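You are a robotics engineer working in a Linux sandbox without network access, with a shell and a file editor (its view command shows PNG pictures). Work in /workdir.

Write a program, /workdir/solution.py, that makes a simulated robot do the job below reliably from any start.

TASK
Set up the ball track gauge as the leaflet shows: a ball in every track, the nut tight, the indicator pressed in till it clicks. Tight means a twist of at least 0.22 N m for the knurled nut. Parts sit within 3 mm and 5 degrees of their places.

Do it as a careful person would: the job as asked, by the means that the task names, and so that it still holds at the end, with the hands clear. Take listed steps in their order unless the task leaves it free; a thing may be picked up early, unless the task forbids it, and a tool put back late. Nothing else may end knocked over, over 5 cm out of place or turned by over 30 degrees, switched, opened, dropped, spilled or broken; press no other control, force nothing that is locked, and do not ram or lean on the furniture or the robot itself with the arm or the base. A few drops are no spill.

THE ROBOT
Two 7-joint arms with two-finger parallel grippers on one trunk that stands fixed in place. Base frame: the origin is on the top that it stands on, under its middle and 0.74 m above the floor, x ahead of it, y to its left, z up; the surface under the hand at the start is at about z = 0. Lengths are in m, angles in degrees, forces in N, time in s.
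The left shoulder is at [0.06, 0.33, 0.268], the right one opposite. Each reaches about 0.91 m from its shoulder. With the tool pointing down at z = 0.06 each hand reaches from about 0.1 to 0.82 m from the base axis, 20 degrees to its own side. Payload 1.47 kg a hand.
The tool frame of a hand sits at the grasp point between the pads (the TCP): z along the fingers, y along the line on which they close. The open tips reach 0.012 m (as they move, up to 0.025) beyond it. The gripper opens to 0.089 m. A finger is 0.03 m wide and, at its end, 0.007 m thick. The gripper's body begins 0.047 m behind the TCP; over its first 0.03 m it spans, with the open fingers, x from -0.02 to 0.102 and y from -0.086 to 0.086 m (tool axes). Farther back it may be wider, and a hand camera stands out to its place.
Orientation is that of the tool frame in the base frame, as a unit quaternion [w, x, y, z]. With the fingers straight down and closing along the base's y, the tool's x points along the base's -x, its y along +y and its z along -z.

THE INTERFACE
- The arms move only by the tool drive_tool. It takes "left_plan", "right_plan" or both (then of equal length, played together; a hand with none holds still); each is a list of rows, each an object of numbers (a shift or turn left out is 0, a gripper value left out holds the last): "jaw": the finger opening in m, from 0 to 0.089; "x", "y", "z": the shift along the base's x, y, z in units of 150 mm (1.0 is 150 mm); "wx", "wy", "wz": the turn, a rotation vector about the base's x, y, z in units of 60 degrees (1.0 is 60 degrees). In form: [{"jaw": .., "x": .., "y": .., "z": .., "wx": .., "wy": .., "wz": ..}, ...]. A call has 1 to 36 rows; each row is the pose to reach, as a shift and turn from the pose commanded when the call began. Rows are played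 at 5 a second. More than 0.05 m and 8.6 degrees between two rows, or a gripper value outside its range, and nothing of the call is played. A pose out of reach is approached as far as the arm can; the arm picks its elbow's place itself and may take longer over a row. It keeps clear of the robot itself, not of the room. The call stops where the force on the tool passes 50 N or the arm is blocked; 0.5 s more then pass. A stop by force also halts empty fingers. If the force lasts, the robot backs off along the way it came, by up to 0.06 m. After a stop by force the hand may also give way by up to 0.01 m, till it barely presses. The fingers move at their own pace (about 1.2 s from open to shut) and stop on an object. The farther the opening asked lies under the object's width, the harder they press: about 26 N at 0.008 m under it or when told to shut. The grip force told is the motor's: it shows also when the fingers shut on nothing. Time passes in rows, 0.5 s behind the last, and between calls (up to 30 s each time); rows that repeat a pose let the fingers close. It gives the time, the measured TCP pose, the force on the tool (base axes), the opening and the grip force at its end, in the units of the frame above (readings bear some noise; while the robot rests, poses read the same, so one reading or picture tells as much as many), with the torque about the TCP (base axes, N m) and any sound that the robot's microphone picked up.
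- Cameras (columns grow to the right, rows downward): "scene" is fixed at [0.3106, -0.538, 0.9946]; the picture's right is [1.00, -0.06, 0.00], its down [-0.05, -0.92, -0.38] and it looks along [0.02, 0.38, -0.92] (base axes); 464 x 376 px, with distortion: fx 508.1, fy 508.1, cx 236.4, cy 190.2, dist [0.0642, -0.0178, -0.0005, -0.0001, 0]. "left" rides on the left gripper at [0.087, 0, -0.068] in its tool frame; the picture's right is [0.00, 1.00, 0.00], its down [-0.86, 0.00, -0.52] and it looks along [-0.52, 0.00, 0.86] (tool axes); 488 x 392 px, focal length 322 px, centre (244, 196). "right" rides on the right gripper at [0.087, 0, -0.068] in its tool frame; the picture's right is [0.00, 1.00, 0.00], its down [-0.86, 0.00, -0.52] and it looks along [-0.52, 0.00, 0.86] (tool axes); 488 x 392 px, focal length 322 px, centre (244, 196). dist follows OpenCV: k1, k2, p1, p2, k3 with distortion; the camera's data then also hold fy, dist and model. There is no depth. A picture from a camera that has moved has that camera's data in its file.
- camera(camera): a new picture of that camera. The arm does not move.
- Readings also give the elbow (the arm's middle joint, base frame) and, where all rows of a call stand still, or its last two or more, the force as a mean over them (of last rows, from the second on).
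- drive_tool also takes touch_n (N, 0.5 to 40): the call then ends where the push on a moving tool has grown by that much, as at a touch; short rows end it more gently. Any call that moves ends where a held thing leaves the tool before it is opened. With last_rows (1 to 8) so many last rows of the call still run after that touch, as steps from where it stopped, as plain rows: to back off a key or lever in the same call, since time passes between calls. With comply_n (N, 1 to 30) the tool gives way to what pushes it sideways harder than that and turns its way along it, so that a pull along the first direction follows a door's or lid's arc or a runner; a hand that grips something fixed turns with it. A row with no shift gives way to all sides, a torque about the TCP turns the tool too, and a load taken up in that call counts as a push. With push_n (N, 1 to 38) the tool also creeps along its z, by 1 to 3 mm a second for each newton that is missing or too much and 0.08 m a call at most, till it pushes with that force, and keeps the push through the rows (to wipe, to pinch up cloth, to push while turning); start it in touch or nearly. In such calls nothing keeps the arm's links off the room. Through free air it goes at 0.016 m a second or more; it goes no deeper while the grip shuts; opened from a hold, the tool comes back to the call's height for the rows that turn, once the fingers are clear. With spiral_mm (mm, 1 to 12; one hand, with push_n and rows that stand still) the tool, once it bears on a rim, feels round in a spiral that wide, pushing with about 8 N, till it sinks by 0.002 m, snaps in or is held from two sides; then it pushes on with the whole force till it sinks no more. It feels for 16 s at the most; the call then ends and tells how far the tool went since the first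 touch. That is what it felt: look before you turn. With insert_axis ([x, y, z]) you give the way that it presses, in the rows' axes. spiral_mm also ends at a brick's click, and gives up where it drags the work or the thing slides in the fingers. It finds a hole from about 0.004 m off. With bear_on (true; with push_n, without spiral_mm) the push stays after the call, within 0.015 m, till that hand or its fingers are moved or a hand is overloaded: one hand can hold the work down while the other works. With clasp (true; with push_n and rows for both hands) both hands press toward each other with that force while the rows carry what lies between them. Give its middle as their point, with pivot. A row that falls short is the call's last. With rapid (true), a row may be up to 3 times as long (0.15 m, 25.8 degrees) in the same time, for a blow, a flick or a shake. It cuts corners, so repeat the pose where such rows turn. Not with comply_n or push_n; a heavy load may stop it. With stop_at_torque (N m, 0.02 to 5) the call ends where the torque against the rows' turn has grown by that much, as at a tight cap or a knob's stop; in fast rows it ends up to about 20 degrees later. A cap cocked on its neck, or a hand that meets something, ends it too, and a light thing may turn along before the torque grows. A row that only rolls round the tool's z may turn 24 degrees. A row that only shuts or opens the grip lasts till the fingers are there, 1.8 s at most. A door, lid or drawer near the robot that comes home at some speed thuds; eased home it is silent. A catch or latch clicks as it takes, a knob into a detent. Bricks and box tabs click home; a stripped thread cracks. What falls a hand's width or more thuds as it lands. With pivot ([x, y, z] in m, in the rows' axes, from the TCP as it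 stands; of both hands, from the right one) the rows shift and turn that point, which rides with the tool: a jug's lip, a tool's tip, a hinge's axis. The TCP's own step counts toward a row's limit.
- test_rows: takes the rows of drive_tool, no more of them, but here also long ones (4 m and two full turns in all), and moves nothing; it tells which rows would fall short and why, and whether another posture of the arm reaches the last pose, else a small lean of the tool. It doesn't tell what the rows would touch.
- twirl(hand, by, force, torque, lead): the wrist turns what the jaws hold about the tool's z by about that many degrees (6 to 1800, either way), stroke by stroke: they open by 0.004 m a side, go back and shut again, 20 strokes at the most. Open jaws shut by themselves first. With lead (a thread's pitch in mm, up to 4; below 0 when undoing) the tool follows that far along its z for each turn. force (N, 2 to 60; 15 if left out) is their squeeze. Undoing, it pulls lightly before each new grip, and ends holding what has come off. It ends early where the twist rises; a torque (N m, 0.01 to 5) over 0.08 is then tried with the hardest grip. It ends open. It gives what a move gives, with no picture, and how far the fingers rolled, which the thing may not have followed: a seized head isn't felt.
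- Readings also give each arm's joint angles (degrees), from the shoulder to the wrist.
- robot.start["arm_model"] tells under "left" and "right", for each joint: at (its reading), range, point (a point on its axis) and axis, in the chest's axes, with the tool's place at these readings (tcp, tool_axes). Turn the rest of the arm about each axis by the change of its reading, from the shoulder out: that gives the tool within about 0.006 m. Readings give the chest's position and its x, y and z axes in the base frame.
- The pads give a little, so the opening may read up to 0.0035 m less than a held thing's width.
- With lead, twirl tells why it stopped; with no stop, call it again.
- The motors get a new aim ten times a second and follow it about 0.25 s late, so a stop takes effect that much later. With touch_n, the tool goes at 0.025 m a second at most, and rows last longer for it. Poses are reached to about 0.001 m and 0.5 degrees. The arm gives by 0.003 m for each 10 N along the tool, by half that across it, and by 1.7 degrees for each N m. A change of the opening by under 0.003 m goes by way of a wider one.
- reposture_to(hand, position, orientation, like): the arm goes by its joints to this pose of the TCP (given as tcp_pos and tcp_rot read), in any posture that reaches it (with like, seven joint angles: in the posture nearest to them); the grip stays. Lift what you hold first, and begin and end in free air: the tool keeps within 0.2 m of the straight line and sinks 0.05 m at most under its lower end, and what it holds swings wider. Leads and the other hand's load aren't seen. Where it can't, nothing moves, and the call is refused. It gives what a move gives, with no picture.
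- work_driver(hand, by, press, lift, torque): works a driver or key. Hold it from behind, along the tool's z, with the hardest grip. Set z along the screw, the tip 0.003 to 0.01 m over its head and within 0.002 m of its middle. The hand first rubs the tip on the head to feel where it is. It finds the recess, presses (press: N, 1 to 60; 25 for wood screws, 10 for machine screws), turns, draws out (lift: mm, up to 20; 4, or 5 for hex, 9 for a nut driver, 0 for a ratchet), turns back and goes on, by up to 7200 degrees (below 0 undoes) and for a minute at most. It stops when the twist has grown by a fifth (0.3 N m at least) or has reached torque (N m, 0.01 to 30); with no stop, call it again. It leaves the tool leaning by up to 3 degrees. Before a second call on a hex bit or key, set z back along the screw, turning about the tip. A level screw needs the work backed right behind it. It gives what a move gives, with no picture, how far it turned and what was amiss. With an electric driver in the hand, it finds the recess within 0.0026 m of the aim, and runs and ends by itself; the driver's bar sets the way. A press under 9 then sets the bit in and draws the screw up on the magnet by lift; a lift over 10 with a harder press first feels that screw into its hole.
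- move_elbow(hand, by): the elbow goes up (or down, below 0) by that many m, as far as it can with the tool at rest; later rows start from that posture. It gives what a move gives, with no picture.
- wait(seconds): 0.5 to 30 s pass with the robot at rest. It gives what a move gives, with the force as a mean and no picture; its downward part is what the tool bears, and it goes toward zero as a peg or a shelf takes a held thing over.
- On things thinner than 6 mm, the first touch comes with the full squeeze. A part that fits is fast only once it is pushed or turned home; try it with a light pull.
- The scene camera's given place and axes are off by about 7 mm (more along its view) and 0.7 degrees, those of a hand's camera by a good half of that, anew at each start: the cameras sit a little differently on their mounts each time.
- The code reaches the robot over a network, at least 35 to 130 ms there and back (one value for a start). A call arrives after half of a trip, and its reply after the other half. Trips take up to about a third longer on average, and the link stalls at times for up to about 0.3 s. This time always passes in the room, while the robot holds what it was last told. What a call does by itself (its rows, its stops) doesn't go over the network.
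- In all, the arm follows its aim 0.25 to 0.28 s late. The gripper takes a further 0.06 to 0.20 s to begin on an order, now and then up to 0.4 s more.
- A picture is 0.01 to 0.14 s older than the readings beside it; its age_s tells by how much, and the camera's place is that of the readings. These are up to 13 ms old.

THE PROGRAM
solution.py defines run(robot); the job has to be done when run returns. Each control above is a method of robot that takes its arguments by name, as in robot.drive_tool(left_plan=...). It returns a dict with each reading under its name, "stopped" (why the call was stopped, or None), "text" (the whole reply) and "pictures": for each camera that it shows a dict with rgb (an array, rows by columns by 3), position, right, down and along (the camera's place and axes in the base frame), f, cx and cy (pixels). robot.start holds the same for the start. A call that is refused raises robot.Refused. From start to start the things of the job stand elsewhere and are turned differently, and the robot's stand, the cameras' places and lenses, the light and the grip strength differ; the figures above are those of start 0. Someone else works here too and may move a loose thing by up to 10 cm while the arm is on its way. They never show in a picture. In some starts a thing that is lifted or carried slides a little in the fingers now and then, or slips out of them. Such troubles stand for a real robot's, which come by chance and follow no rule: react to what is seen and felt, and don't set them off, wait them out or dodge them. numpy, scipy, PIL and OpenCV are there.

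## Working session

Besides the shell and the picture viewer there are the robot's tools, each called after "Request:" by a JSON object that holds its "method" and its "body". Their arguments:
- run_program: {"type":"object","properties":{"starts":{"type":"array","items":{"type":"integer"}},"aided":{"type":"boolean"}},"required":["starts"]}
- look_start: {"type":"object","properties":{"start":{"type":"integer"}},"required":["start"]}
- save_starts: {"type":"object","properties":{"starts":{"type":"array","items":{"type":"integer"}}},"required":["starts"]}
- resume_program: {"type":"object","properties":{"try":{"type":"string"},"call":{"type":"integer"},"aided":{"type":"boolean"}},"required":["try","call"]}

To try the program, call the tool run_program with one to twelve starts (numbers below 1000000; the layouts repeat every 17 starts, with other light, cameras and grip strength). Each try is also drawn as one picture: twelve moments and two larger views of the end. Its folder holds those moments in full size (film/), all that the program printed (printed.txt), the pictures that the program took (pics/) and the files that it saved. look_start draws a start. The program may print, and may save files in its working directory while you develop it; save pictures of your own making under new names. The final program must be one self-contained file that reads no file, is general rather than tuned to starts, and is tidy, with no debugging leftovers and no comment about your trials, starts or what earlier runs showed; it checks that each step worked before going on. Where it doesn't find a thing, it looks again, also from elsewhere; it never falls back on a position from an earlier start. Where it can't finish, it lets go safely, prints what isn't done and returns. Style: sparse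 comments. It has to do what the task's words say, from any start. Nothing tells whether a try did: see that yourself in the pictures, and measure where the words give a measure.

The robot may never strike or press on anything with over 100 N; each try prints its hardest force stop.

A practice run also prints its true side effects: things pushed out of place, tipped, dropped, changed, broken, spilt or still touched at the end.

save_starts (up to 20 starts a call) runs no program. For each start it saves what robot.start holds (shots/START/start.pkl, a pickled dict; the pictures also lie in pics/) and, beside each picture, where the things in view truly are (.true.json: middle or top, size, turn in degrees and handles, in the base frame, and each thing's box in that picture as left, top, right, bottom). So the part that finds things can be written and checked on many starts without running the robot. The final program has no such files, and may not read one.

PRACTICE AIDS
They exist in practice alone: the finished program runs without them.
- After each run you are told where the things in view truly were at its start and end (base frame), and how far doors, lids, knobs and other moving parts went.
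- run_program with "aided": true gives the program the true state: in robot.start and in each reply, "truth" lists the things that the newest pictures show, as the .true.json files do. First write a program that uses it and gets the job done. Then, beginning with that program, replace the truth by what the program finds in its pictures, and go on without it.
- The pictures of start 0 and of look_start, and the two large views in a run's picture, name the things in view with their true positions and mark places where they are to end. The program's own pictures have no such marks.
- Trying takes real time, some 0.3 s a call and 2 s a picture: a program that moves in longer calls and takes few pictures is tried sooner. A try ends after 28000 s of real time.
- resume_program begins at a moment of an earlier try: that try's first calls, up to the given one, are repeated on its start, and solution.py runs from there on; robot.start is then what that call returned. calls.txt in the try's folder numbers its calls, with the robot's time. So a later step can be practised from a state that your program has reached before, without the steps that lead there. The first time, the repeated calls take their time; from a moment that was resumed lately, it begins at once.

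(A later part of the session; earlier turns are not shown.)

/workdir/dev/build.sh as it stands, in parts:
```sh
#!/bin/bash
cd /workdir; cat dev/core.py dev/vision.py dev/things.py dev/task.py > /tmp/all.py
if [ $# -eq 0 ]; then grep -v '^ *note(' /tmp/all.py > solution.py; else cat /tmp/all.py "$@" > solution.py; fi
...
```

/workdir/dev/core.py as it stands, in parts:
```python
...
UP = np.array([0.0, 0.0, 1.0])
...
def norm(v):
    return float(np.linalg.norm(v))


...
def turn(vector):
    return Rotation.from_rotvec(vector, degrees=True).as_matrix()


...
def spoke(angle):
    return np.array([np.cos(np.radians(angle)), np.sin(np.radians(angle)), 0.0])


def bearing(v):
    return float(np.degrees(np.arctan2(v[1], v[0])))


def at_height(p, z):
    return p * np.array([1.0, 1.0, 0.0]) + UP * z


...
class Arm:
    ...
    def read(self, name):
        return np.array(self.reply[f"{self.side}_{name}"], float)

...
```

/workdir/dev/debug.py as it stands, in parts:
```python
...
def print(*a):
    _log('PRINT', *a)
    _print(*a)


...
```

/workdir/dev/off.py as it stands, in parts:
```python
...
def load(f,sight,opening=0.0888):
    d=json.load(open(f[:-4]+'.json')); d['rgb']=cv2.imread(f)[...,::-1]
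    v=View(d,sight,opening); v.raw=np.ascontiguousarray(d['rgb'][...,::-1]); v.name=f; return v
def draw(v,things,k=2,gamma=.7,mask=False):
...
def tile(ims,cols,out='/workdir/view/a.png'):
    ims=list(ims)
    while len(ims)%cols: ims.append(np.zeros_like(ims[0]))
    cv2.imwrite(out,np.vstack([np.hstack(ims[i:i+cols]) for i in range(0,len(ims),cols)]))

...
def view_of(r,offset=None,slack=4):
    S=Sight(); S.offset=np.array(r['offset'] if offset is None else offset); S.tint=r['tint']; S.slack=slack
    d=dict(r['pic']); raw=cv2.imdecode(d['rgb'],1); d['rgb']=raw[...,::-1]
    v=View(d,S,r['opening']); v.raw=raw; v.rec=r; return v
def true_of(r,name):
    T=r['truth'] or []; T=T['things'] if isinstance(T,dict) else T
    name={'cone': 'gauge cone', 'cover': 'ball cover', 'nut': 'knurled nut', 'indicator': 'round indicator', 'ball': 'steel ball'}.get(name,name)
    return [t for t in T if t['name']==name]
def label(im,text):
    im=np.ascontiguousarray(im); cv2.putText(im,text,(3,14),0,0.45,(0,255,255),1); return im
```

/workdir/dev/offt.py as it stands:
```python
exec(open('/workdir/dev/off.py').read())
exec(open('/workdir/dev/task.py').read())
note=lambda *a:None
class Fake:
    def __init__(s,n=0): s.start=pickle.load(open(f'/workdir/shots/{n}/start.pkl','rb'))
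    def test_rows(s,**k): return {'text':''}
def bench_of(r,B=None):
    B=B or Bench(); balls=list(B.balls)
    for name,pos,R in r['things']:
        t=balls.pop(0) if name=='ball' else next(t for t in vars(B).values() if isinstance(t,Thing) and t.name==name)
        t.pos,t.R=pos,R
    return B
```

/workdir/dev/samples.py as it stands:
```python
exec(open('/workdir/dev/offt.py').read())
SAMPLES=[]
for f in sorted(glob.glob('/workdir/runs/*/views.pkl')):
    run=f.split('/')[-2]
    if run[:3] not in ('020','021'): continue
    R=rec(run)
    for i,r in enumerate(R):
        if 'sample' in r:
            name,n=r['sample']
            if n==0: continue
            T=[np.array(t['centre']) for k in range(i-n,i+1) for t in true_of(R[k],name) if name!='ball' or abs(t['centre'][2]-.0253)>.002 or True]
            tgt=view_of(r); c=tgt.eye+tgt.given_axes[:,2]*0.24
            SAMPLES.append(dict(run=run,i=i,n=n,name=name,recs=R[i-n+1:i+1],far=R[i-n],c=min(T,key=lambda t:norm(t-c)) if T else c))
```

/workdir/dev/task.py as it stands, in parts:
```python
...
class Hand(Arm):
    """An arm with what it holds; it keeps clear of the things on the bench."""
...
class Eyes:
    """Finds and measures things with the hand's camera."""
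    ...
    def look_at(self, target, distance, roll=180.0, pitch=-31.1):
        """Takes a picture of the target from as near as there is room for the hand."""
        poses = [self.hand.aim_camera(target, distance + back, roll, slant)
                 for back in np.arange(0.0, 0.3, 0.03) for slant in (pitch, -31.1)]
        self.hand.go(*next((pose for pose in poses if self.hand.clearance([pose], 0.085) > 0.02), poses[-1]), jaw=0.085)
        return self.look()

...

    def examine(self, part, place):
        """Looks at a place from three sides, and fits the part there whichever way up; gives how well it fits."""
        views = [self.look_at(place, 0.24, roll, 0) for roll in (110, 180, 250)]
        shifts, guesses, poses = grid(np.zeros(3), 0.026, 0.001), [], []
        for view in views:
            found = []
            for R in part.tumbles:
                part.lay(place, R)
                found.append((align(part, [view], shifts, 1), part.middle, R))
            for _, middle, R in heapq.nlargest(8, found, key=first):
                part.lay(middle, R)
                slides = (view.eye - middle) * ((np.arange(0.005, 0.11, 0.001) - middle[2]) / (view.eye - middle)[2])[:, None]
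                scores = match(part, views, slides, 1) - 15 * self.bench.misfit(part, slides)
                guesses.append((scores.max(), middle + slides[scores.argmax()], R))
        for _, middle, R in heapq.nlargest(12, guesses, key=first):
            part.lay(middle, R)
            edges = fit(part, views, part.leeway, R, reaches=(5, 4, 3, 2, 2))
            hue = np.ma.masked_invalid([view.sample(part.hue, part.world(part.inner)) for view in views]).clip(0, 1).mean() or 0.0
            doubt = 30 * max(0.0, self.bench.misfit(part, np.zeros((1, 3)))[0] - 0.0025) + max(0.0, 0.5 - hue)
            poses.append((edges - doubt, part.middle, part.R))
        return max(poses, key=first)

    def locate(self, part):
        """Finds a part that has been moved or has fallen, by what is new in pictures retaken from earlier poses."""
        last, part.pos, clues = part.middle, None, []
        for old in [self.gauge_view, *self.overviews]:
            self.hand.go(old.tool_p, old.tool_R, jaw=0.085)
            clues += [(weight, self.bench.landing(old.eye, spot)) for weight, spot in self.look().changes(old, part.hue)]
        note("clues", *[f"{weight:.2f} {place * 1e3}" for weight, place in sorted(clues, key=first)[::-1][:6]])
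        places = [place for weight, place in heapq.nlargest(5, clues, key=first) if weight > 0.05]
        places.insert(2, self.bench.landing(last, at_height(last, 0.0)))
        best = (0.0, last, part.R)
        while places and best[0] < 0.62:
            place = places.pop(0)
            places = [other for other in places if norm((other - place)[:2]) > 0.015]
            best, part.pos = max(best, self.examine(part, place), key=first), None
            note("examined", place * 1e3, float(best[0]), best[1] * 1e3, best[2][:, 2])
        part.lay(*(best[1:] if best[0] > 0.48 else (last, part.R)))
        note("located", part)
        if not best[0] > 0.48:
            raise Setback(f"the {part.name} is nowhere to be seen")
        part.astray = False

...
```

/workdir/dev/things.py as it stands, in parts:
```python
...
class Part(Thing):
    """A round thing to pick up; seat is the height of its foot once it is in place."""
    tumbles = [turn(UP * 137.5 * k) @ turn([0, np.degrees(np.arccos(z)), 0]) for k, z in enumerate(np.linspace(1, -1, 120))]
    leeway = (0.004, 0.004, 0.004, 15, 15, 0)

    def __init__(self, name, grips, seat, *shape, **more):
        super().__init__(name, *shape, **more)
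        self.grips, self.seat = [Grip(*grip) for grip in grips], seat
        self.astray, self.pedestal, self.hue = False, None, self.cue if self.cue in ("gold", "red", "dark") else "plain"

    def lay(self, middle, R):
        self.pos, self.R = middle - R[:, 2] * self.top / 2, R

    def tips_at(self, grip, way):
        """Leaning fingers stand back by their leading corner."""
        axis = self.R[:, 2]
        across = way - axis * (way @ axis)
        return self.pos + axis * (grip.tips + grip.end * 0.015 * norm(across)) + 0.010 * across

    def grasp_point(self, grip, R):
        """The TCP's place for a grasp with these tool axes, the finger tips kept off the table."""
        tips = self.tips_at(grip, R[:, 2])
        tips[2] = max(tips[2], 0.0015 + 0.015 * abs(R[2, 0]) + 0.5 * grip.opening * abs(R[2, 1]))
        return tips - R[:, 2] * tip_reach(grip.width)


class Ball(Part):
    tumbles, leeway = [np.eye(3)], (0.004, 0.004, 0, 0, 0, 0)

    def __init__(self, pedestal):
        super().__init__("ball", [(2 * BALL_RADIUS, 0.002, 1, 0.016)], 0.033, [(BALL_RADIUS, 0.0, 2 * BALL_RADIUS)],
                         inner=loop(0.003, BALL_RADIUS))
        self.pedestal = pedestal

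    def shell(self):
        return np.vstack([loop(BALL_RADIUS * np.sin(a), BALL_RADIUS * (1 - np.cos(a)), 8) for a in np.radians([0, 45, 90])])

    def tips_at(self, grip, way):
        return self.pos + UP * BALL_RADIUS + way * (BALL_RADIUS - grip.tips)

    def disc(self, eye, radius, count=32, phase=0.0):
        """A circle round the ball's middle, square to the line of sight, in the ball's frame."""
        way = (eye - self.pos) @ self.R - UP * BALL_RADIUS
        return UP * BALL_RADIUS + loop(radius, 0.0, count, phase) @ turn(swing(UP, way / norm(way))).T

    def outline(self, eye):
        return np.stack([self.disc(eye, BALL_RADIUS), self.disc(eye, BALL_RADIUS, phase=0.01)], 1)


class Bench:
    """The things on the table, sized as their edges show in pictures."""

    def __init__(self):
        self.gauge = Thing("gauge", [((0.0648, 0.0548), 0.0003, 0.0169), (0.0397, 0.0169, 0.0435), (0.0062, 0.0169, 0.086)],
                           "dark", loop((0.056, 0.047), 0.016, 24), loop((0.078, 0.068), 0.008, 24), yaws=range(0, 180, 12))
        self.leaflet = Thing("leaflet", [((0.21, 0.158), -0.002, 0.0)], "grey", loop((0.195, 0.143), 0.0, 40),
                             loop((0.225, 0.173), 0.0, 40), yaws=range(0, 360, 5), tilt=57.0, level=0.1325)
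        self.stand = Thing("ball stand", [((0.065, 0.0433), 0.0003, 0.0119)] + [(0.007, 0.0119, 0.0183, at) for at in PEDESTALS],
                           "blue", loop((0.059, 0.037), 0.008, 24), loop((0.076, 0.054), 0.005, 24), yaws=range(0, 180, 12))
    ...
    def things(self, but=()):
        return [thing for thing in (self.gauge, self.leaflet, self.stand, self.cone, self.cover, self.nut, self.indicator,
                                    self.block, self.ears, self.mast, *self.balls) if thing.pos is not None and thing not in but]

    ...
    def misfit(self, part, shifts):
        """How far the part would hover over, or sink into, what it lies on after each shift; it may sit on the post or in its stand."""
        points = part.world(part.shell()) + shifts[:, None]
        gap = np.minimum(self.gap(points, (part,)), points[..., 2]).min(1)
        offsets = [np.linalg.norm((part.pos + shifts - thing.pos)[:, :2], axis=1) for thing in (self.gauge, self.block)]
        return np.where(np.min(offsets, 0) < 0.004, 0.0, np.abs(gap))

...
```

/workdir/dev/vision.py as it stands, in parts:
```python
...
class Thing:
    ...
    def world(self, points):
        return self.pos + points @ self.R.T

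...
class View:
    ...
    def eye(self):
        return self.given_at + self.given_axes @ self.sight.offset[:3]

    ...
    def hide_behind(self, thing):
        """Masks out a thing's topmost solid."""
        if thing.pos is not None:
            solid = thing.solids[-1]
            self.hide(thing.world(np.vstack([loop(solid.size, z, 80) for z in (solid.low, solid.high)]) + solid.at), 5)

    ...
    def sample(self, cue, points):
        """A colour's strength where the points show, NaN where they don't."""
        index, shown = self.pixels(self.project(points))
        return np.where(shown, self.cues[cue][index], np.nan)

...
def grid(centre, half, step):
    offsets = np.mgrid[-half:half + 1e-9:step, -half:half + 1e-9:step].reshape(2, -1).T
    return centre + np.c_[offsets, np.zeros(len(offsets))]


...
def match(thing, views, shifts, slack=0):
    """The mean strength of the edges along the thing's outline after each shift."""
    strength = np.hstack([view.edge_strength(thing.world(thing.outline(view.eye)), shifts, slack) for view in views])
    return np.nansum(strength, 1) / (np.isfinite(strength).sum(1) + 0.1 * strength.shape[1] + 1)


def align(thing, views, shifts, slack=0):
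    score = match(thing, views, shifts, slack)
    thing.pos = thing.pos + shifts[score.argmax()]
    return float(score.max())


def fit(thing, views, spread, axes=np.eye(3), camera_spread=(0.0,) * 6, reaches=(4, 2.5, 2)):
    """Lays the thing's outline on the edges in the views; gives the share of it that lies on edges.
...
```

View /workdir/start0/pics/000_scene.png

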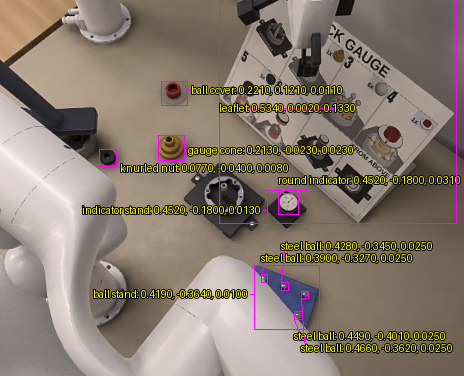

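```bash
cd /workdir; cat dev/truth.py; ls shots; python3 - <<'E'
exec(open('/workdir/dev/offt.py').read())
for n in range(100,117):
    f=glob.glob(f'/workdir/shots/{n}/**/*true.json',recursive=True)
    T={}
    for g in f:
        d=json.load(open(g)); d=d['things'] if isinstance(d,dict) else d
        for t in d: T[t['name']]=t
    S=pickle.load(open(f'/workdir/shots/{n}/start.pkl','rb'))
    base=at_height(np.add(S["chest position"], S["arm_model"]['right']["point"][0]), 0.0)
    out=[]
    for k,t in T.items():
        if k=='steel ball' or k=='indicator stand': continue
        c=np.array(t.get('centre',t.get('top')))-base
        out.append(f"{k.split()[-1][:5]} {bearing(c):4.0f}/{norm(c[:2]):.2f}"+(f" y{t['yaw']:.0f}" if k=='leaflet' else ''))
    print(n,n%17,' | '.join(sorted(out)))
print(S['arm_model']['right']['range'])
E
```

```text
import json,glob,numpy as np
def truth(s):
    T={'balls':[]}
    for f in sorted(glob.glob(f'/workdir/shots/{s%17}/pics/*.true.json')):
        for t in json.load(open(f))['things']:
            if t['name']=='steel ball':
                if all(np.linalg.norm(np.subtract(t['centre'],b))>0.005 for b in T['balls']): T['balls'].append(t['centre'])
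            else: T[{'gauge cone':'cone','ball cover':'cover','knurled nut':'nut','round indicator':'indicator','leaflet':'leaflet','ball stand':'stand','indicator stand':'istand'}[t['name']]]=(np.array(t['centre']),t['yaw'])
    return T
0
1
10
100
101
102
103
104
105
106
107
108
109
11
110
111
112
113
114
115
116
117
118
119
12
13
14
15
16
2
3
4
5
6
7
8
9
100 15 cone   69/0.21 | cover   58/0.50 | indic    2/0.31 | leafl   25/0.54 y-96 | nut   64/0.39
101 16 cone   72/0.21 | cover   80/0.56 | indic   25/0.39 | leafl   36/0.59 y-44 | nut   79/0.42 | stand   35/0.19
102 0 cone   64/0.34 | cover   70/0.48 | indic   21/0.42 | leafl   35/0.58 y-50 | nut   87/0.29 | stand   -5/0.36
103 1 cone   77/0.26 | cover   81/0.42 | indic    7/0.43 | leafl   35/0.60 y-38 | nut   86/0.16 | stand   -8/0.30
104 2 cone   66/0.25 | cover   60/0.41 | leafl   26/0.54 y-96 | nut   84/0.29 | stand  -19/0.18
105 3 cone   54/0.19 | cover   75/0.43 | indic   13/0.37 | leafl   36/0.60 y-49 | nut  103/0.22 | stand  -10/0.28
106 4 cone   47/0.15 | cover   75/0.43 | indic   16/0.39 | leafl   32/0.60 y-47 | nut   69/0.26 | stand   -3/0.32
107 5 cone   67/0.27 | cover   55/0.52 | indic    9/0.26 | leafl   27/0.54 y-86 | stand  -34/0.18
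108 6 cone   65/0.36 | cover   53/0.54 | indic    2/0.31 | leafl   18/0.49 y-86 | nut   70/0.47 | stand  -30/0.22
109 7 cone   58/0.16 | cover   76/0.42 | indic   22/0.47 | leafl   33/0.62 y-47 | nut   61/0.28 | stand   10/0.26
110 8 cone   60/0.32 | cover   49/0.54 | indic   -6/0.30 | leafl   13/0.49 y-95 | nut   76/0.41 | stand  -19/0.17
111 9 cone   60/0.22 | cover   61/0.39 | indic    3/0.30 | leafl   23/0.51 y-88 | nut   78/0.41 | stand   -9/0.19
112 10 cone   56/0.17 | cover   56/0.41 | indic   17/0.47 | leafl   34/0.60 y-50 | nut   85/0.29 | stand   -5/0.29
113 11 cone   51/0.18 | cover   81/0.36 | indic   14/0.46 | leafl   30/0.60 y-43 | nut   70/0.26 | stand   -2/0.26
114 12 cover   74/0.45 | indic    3/0.45 | leafl   34/0.61 y-50 | nut   58/0.33 | stand   -5/0.25
115 13 cone   61/0.32 | cover   74/0.43 | indic   -9/0.35 | leafl   25/0.51 y-88 | nut   85/0.40
116 14 cover   54/0.54 | indic   -1/0.31 | leafl   21/0.50 y-90 | nut   48/0.40 | stand  -31/0.22
[[-175.0, 175.0], [-116.0, 118.0], [-175.0, 175.0], [-3.0, 181.0], [-175.0, 175.0], [-95.0, 178.0], [-175.0, 175.0]]
```

```bash
cd /workdir; python3 - <<'E'
exec(open('/workdir/dev/offt.py').read())
ims=[]
for n in (100,101,104,108,110,113):
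    S=pickle.load(open(f'/workdir/shots/{n}/start.pkl','rb'))
    p=S['pictures']['scene']; im=np.ascontiguousarray(p['rgb'][...,::-1])
    base=at_height(np.add(S["chest position"], S["arm_model"]['right']["point"][0]), 0.0)
    A=np.array([p[k] for k in ('right','down','along')]).T
    for r in (0.45,0.55):
        for h in range(-60,100,10):
            l=(base+r*spoke(h)-p['position'])@A; uv=l[:2]/l[2]*p['f']+[p['cx'],p['cy']]
            cv2.circle(im,tuple(uv.astype(int)),2,(0,0,255),-1)
            if r>.5: cv2.putText(im,str(h),tuple(uv.astype(int)),0,.35,(0,255,255),1)
    ims.append(label(im,str(n)))
tile(ims,3)
E
```

```text
(no output)
```

View /workdir/view/a.png

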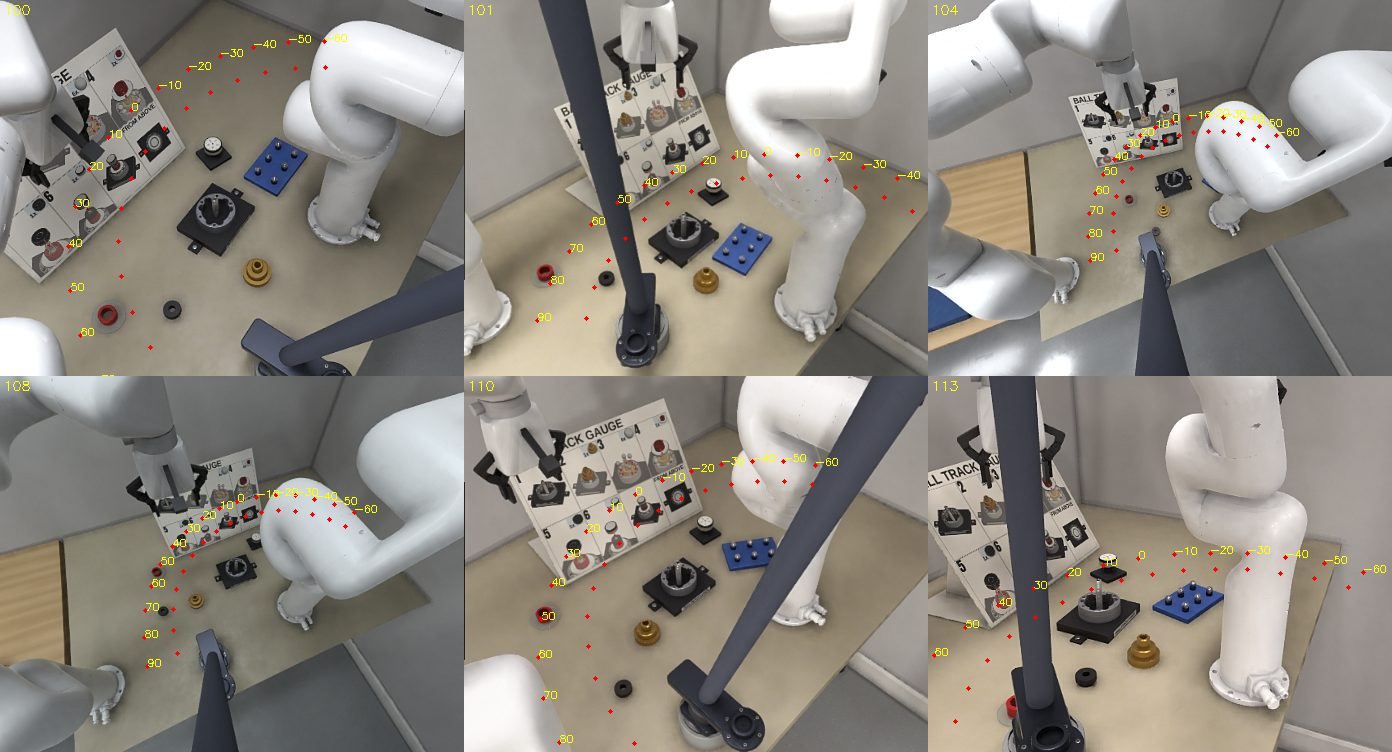

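```bash
cd /workdir; python3 - <<'E'
exec(open('/workdir/dev/samples.py').read())
for k,s in enumerate(SAMPLES):
    t=[x for r in s['recs'] for x in true_of(r,s['name'])]
    t=min(t,key=lambda x:norm(np.array(x['centre'])-s['c'])) if t else None
    print(k,s['run'],s['i'],s['n'],s['name'],{a:b for a,b in t.items() if a not in('name','box')} if t else None) if k<12 or s['name']=='nut' else None
R=rec('025_start40'); print(true_of(R[79],'nut'))
E
```

```text
0 020_start20 12 3 cover {'centre': [0.068, -0.006, 0.011], 'size': [0.062, 0.062, 0.021], 'yaw': -69.0, 'tilt': 0, 'foot_top_z': [0.0, 0.021]}
1 020_start20 19 3 indicator {'centre': [0.345, -0.183, 0.061], 'size': [0.041, 0.041, 0.033], 'yaw': -42.0, 'tilt': 0, 'foot_top_z': [0.044, 0.077]}
2 020_start20 26 3 ball {'centre': [0.313, -0.28, 0.007], 'size': [0.014, 0.014, 0.014], 'yaw': -69.0, 'tilt': 37, 'foot_top_z': [-0.004, 0.018]}
3 020_start20 33 3 cone {'centre': [0.207, -0.171, 0.023], 'size': [0.056, 0.056, 0.046], 'yaw': -161.0, 'tilt': 0, 'foot_top_z': [0.0, 0.046]}
4 020_start22 12 3 cover {'centre': [0.346, 0.012, 0.011], 'size': [0.062, 0.062, 0.021], 'yaw': -166.0, 'tilt': 0, 'foot_top_z': [0.0, 0.021]}
5 020_start22 19 3 nut {'centre': [0.153, 0.047, 0.008], 'size': [0.034, 0.032, 0.016], 'yaw': -150.0, 'tilt': 0, 'foot_top_z': [0.0, 0.016]}
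6 020_start22 26 3 indicator {'centre': [0.291, -0.236, 0.032], 'size': [0.041, 0.041, 0.033], 'yaw': -101.0, 'tilt': 45, 'foot_top_z': [0.001, 0.063]}
7 020_start22 37 3 cone {'centre': [0.057, -0.067, 0.023], 'size': [0.056, 0.056, 0.046], 'yaw': -35.0, 'tilt': 0, 'foot_top_z': [0.0, 0.046]}
8 021_start17 12 3 cover {'centre': [0.275, -0.061, 0.013], 'size': [0.062, 0.062, 0.021], 'yaw': -148.0, 'tilt': 6, 'foot_top_z': [-0.001, 0.028]}
9 021_start17 35 3 indicator {'centre': [0.351, -0.155, 0.061], 'size': [0.041, 0.041, 0.033], 'yaw': -40.0, 'tilt': 5, 'foot_top_z': [0.041, 0.08]}
10 021_start17 46 3 cone {'centre': [0.223, -0.015, 0.02], 'size': [0.056, 0.056, 0.046], 'yaw': -94.0, 'tilt': 118, 'foot_top_z': [-0.02, 0.06]}
11 021_start23 12 3 cover {'centre': [0.266, 0.175, 0.011], 'size': [0.062, 0.062, 0.021], 'yaw': -95.0, 'tilt': 0, 'foot_top_z': [0.0, 0.021]}
12 021_start23 22 3 nut {'centre': [0.279, -0.132, 0.034], 'size': [0.034, 0.032, 0.016], 'yaw': 170.0, 'tilt': 90, 'foot_top_z': [0.011, 0.057]}
17 021_start24 21 3 nut {'centre': [0.282, -0.093, 0.023], 'size': [0.034, 0.032, 0.016], 'yaw': 149.0, 'tilt': 133, 'foot_top_z': [0.003, 0.043]}
28 021_start28 19 3 nut {'centre': [0.101, -0.012, 0.008], 'size': [0.034, 0.032, 0.016], 'yaw': -115.0, 'tilt': 0, 'foot_top_z': [0.0, 0.016]}
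33 021_start29 19 3 nut {'centre': [0.119, 0.014, 0.008], 'size': [0.034, 0.032, 0.016], 'yaw': 20.0, 'tilt': 0, 'foot_top_z': [0.0, 0.016]}
36 021_start31 15 3 nut {'centre': [0.309, -0.085, 0.008], 'size': [0.034, 0.032, 0.016], 'yaw': -141.0, 'tilt': 0, 'foot_top_z': [0.0, 0.016]}
41 021_start32 19 3 nut {'centre': [0.317, -0.108, 0.016], 'size': [0.034, 0.032, 0.016], 'yaw': 82.0, 'tilt': 140, 'foot_top_z': [-0.002, 0.035]}
46 021_start33 19 3 nut {'centre': [0.209, 0.061, 0.008], 'size': [0.034, 0.032, 0.016], 'yaw': -154.0, 'tilt': 0, 'foot_top_z': [0.0, 0.016]}
[{'name': 'knurled nut', 'centre': [0.325, -0.05, 0.008], 'size': [0.034, 0.032, 0.016], 'yaw': 103.0, 'tilt': 180, 'foot_top_z': [0.0, 0.016]}]
```

```bash
cd /workdir; cp dev/task.py dev/task_v3.py; cp dev/things.py dev/things_v3.py; python3 - <<'E'
import re
s=open('dev/task.py').read()
a=s.index('    def examine(self, part, place):'); b=s.index('    def locate(self, part):')
new='''    def examine(self, part, place):
        """Looks at a place from three sides; gives how well the part fits there, and its middle and axes."""
        views = [self.look_at(place, 0.24, roll, 0) for roll in (110, 180, 250)]
        return max((self.best_pose(part, place, views, turns) for turns in part.tumbles), key=first)

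    def best_pose(self, part, place, views, turns):
        """Matches the part in each view, slides it along the line of sight till the other views agree, and fits it."""
        shifts, guesses, poses = grid(np.zeros(3), 0.026, 0.001), [], []
        for view in views:
            found = []
            for R in turns:
                part.lay(place, R)
                found.append((align(part, [view], shifts, 1), part.middle, R))
            for _, middle, R in heapq.nlargest(4, found, key=first):
                part.lay(middle, R)
                slides = (view.eye - middle) * ((np.arange(0.005, 0.11, 0.001) - middle[2]) / (view.eye - middle)[2])[:, None]
                scores = match(part, views, slides, 1) - 15 * self.bench.misfit(part, slides)
                guesses.append((scores.max(), middle + slides[scores.argmax()], R))
        for _, middle, R in heapq.nlargest(5, guesses, key=first):
            part.lay(middle, R)
            edges = fit(part, views, part.leeway, R, reaches=(5, 4, 3, 2, 2))
            hue = np.ma.masked_invalid([view.sample(part.hue, part.world(part.inner)) for view in views]).clip(0, 1).mean() or 0.0
            doubt = 60 * max(0.0, self.bench.misfit(part, np.zeros((1, 3)))[0] - 0.0012) + max(0.0, 0.5 - hue)
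            poses.append((edges - doubt, part.middle, part.R))
        return max(poses, key=first)

'''
open('dev/task.py','w').write(s[:a]+new+s[b:])
s=open('dev/things.py').read()
s=s.replace("""    tumbles = [turn(UP * 137.5 * k) @ turn([0, np.degrees(np.arccos(z)), 0]) for k, z in enumerate(np.linspace(1, -1, 120))]
""","""    tumbles = np.split(np.array([turn(UP * 137.5 * k) @ turn([0, np.degrees(np.arccos(1 - k / 59.5)), 0]) for k in range(120)]), 3)
""").replace("tumbles, leeway = [np.eye(3)],","tumbles, leeway = [[np.eye(3)]],")
open('dev/things.py','w').write(s)
E
cat > dev/ev.py <<'E'
exec(open('/workdir/dev/samples.py').read())
R=rec('025_start40'); SAMPLES.append(dict(run='025_start40',i=79,n=3,name='nut',recs=R[77:80],far=R[79],c=np.array([.325,-.05,.008]),new=1))
def setup(s):
    B=bench_of(s['far']); part=B.balls[0] if s['name']=='ball' else getattr(B,s['name'])
    if 'new' not in s:
        t=[x for r in s['recs']+[s['far']]+rec(s['run'])[:3] for x in true_of(r,'indicator stand')][0]
        B.block.pos=at_height(np.array(t['centre']),0); B.block.R=turn(UP*t['yaw'])
    views=[view_of(r) for r in s['recs']]
    for v in views: v.hide_behind(B.mast); v.hide_behind(B.leaflet)
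    return B,part,views
par,k0=int(sys.argv[1]),int(sys.argv[2])
for k,s in enumerate(SAMPLES):
    if k%par!=k0 or (len(sys.argv)>3 and s['name'] not in sys.argv[3:]): continue
    B,part,views=setup(s); E=Eyes(Hand(Fake(),'right',B))
    t=[x for r in s['recs'] for x in true_of(r,s['name'])]
    if not t: continue
    t=min(t,key=lambda x:norm(np.array(x['centre'])-s['c'])); t0=time.time()
    place=s['c']+np.random.default_rng(k).normal(0,.005,3); out=[]
    for turns in part.tumbles:
        sc,mid,Rr=E.best_pose(part,place,views,turns); part.lay(mid,Rr)
        out.append((sc,np.degrees(np.arccos(Rr[2,2])),norm(mid-t['centre'])*1e3,B.misfit(part,np.zeros((1,3)))[0]*1e3))
    b=max(out); ok=(abs(b[1]-t['tilt'])<12 or s['name']=='ball') and b[2]<4
    print(k,s['name'],'tilt',t['tilt'],'z',t['centre'][2],'OK ' if ok else 'BAD',' | '.join('%.2f t%.0f e%.1f m%.1f'%o for o in sorted(out)[::-1]),'%.0fs'%(time.time()-t0),flush=True)
E
export OMP_NUM_THREADS=1; (python3 dev/ev.py 2 0 > /tmp/e0 2>&1 &  python3 dev/ev.py 2 1 > /tmp/e1 2>&1; wait); cat /tmp/e0 /tmp/e1 | sort -k2,2 -k4,4n
```

```text
14 ball tilt 0 z 0.025 BAD 0.22 t0 e34.4 m0.3 2s
38 ball tilt 4 z 0.007 OK  0.48 t0 e2.3 m2.0 1s
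19 ball tilt 22 z 0.007 OK  0.59 t0 e1.6 m1.0 2s
2 ball tilt 37 z 0.007 OK  0.46 t0 e3.1 m1.0 1s
43 ball tilt 47 z 0.007 BAD 0.53 t0 e4.6 m2.0 1s
47 ball tilt 104 z 0.007 OK  0.77 t0 e2.3 m1.0 1s
30 ball tilt 108 z 0.007 OK  0.71 t0 e1.5 m1.0 2s
15 cone tilt 0 z 0.023 OK  0.76 t0 e0.8 m0.6 | 0.32 t100 e3.5 m0.0 | 0.22 t150 e9.3 m0.8 30s
23 cone tilt 0 z 0.023 OK  0.78 t1 e1.0 m1.4 | 0.35 t104 e4.7 m0.4 | 0.31 t171 e14.0 m0.8 35s
26 cone tilt 0 z 0.023 OK  0.79 t0 e1.1 m1.1 | 0.28 t98 e2.6 m1.1 | 0.28 t127 e7.3 m0.9 31s
3 cone tilt 0 z 0.023 OK  0.75 t1 e1.6 m0.7 | 0.32 t156 e17.1 m0.3 | 0.28 t109 e2.6 m1.5 28s
35 cone tilt 0 z 0.023 OK  0.76 t1 e1.5 m0.2 | 0.27 t150 e16.7 m0.5 | 0.23 t107 e3.4 m1.2 23s
39 cone tilt 0 z 0.023 OK  0.76 t0 e0.8 m1.3 | 0.38 t106 e0.7 m1.0 | 0.31 t148 e17.8 m0.6 28s
44 cone tilt 0 z 0.023 OK  0.72 t0 e1.1 m0.6 | 0.29 t140 e12.3 m0.2 | 0.28 t110 e4.3 m0.3 27s
7 cone tilt 0 z 0.023 OK  0.65 t1 e1.5 m0.5 | 0.60 t132 e9.0 m2.1 | 0.59 t103 e15.6 m2.2 28s
10 cone tilt 118 z 0.02 OK  0.73 t120 e1.7 m0.7 | 0.69 t119 e1.5 m0.7 | 0.31 t3 e6.0 m1.3 29s
20 cone tilt 119 z 0.021 OK  0.72 t119 e1.7 m0.0 | 0.71 t118 e2.2 m0.6 | 0.25 t51 e23.5 m1.9 29s
31 cone tilt 119 z 0.021 OK  0.81 t120 e1.8 m0.8 | 0.43 t114 e2.5 m1.0 | 0.32 t42 e24.5 m0.1 25s
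48 cone tilt 120 z 0.02 OK  0.73 t121 e1.0 m1.0 | 0.39 t113 e11.2 m0.5 | 0.31 t62 e16.5 m3.9 21s
0 cover tilt 0 z 0.011 OK  0.42 t0 e1.8 m3.9 | 0.22 t123 e20.6 m0.0 | 0.19 t75 e25.2 m2.3 26s
11 cover tilt 0 z 0.011 OK  0.71 t0 e2.0 m0.5 | 0.24 t148 e4.9 m1.8 | 0.20 t111 e17.3 m1.3 30s
27 cover tilt 0 z 0.011 OK  0.75 t0 e1.7 m0.3 | 0.26 t147 e5.2 m1.9 | 0.20 t88 e22.0 m0.7 23s
32 cover tilt 0 z 0.011 OK  0.63 t1 e2.0 m0.9 | 0.24 t132 e7.1 m0.7 | 0.18 t86 e21.5 m0.5 25s
4 cover tilt 0 z 0.011 OK  0.68 t0 e1.9 m0.5 | 0.18 t153 e5.9 m2.0 | 0.17 t107 e19.1 m0.2 21s
40 cover tilt 0 z 0.011 OK  0.69 t0 e1.2 m0.4 | 0.45 t179 e1.8 m1.2 | 0.23 t86 e21.7 m0.5 27s
8 cover tilt 6 z 0.013 OK  0.68 t6 e1.6 m2.4 | 0.26 t150 e6.0 m1.8 | 0.25 t102 e14.6 m0.7 20s
16 cover tilt 177 z 0.011 OK  0.74 t177 e0.8 m0.1 | 0.52 t3 e15.7 m1.4 | 0.31 t103 e17.4 m0.5 25s
21 cover tilt 180 z 0.011 OK  0.66 t179 e1.1 m0.4 | 0.31 t22 e9.5 m0.1 | 0.26 t109 e14.7 m1.0 26s
24 cover tilt 180 z 0.011 OK  0.67 t179 e1.7 m0.7 | 0.34 t17 e8.0 m0.4 | 0.27 t106 e15.2 m1.1 24s
45 cover tilt 180 z 0.011 BAD -0.18 t65 e36.8 m0.8 | -0.30 t115 e34.2 m0.8 | -0.40 t68 e41.7 m3.0 19s
1 indicator tilt 0 z 0.061 OK  0.77 t1 e1.7 m0.4 | 0.43 t108 e6.6 m0.1 | 0.43 t137 e10.5 m2.6 27s
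9 indicator tilt 5 z 0.061 OK  0.83 t5 e1.5 m0.1 | 0.55 t166 e15.3 m0.5 | 0.49 t117 e8.1 m1.0 27s
13 indicator tilt 43 z 0.013 OK  0.80 t43 e1.0 m0.8 | 0.49 t115 e18.2 m0.1 | 0.46 t109 e16.8 m0.9 29s
22 indicator tilt 43 z 0.013 OK  0.82 t42 e1.1 m1.0 | 0.43 t144 e13.5 m0.5 | 0.32 t96 e11.5 m2.4 30s
34 indicator tilt 43 z 0.013 OK  0.74 t42 e0.3 m1.3 | 0.41 t148 e13.1 m0.6 | 0.33 t79 e5.5 m0.8 23s
6 indicator tilt 45 z 0.032 OK  0.74 t43 e1.0 m0.3 | 0.49 t145 e13.2 m2.2 | 0.45 t99 e11.7 m1.1 22s
25 indicator tilt 87 z 0.02 OK  0.77 t87 e0.9 m0.1 | 0.54 t78 e3.4 m1.5 | 0.43 t131 e6.9 m0.8 23s
29 indicator tilt 149 z 0.024 OK  0.76 t148 e1.2 m0.4 | 0.54 t41 e14.3 m2.2 | 0.34 t114 e5.9 m0.2 29s
18 indicator tilt 180 z 0.017 OK  0.72 t175 e1.2 m1.6 | 0.33 t72 e6.2 m0.7 | -0.20 t10 e15.6 m15.4 28s
37 indicator tilt 180 z 0.017 OK  0.74 t176 e1.0 m1.2 | 0.34 t72 e6.2 m0.0 | -0.17 t11 e15.4 m15.1 22s
42 indicator tilt 180 z 0.017 OK  0.64 t175 e1.1 m1.7 | 0.29 t72 e6.9 m0.9 | -0.19 t10 e14.1 m13.6 23s
28 nut tilt 0 z 0.008 OK  0.84 t1 e0.8 m0.1 | 0.51 t157 e5.6 m0.4 | 0.38 t74 e11.6 m2.0 13s
33 nut tilt 0 z 0.008 OK  0.79 t1 e1.6 m0.7 | 0.44 t161 e3.6 m1.6 | 0.09 t63 e3.0 m7.7 20s
36 nut tilt 0 z 0.008 OK  0.85 t0 e1.1 m0.4 | 0.47 t171 e3.5 m1.3 | 0.15 t56 e1.8 m7.1 15s
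46 nut tilt 0 z 0.008 OK  0.87 t0 e1.1 m0.2 | 0.48 t160 e3.6 m1.4 | 0.39 t74 e10.2 m1.2 15s
5 nut tilt 0 z 0.008 OK  0.82 t1 e1.4 m1.0 | 0.43 t156 e3.7 m2.4 | 0.31 t75 e8.0 m1.3 14s
12 nut tilt 90 z 0.034 OK  0.65 t91 e0.5 m1.1 | 0.51 t24 e3.5 m1.2 | 0.48 t165 e3.8 m0.7 19s
17 nut tilt 133 z 0.023 BAD 0.62 t41 e2.1 m0.5 | 0.59 t137 e2.2 m2.1 | 0.48 t108 e3.9 m1.1 25s
41 nut tilt 140 z 0.016 OK  0.71 t143 e0.7 m0.2 | 0.63 t30 e3.1 m1.7 | 0.53 t68 e1.3 m0.5 15s
49 nut tilt 180 z 0.008 OK  0.74 t180 e1.6 m0.0 | 0.65 t1 e4.4 m4.2 | 0.39 t72 e8.3 m1.4 12s
```

```bash
cd /workdir; python3 - <<'E'
src=open('/workdir/dev/ev.py').read().split('par,k0')[0]
exec(src)
ims=[]
for k in (45,0):
    s=SAMPLES[k]; B,part,views=setup(s); print(s['run'],s['i'],s['c'])
    for v in views: ims.append(draw(v,[],k=1,mask=True))
tile(ims,3)
E
```

```text
021_start33 12 [-0.11  0.23  0.01]
020_start20 12 [ 0.07 -0.01  0.01]
```

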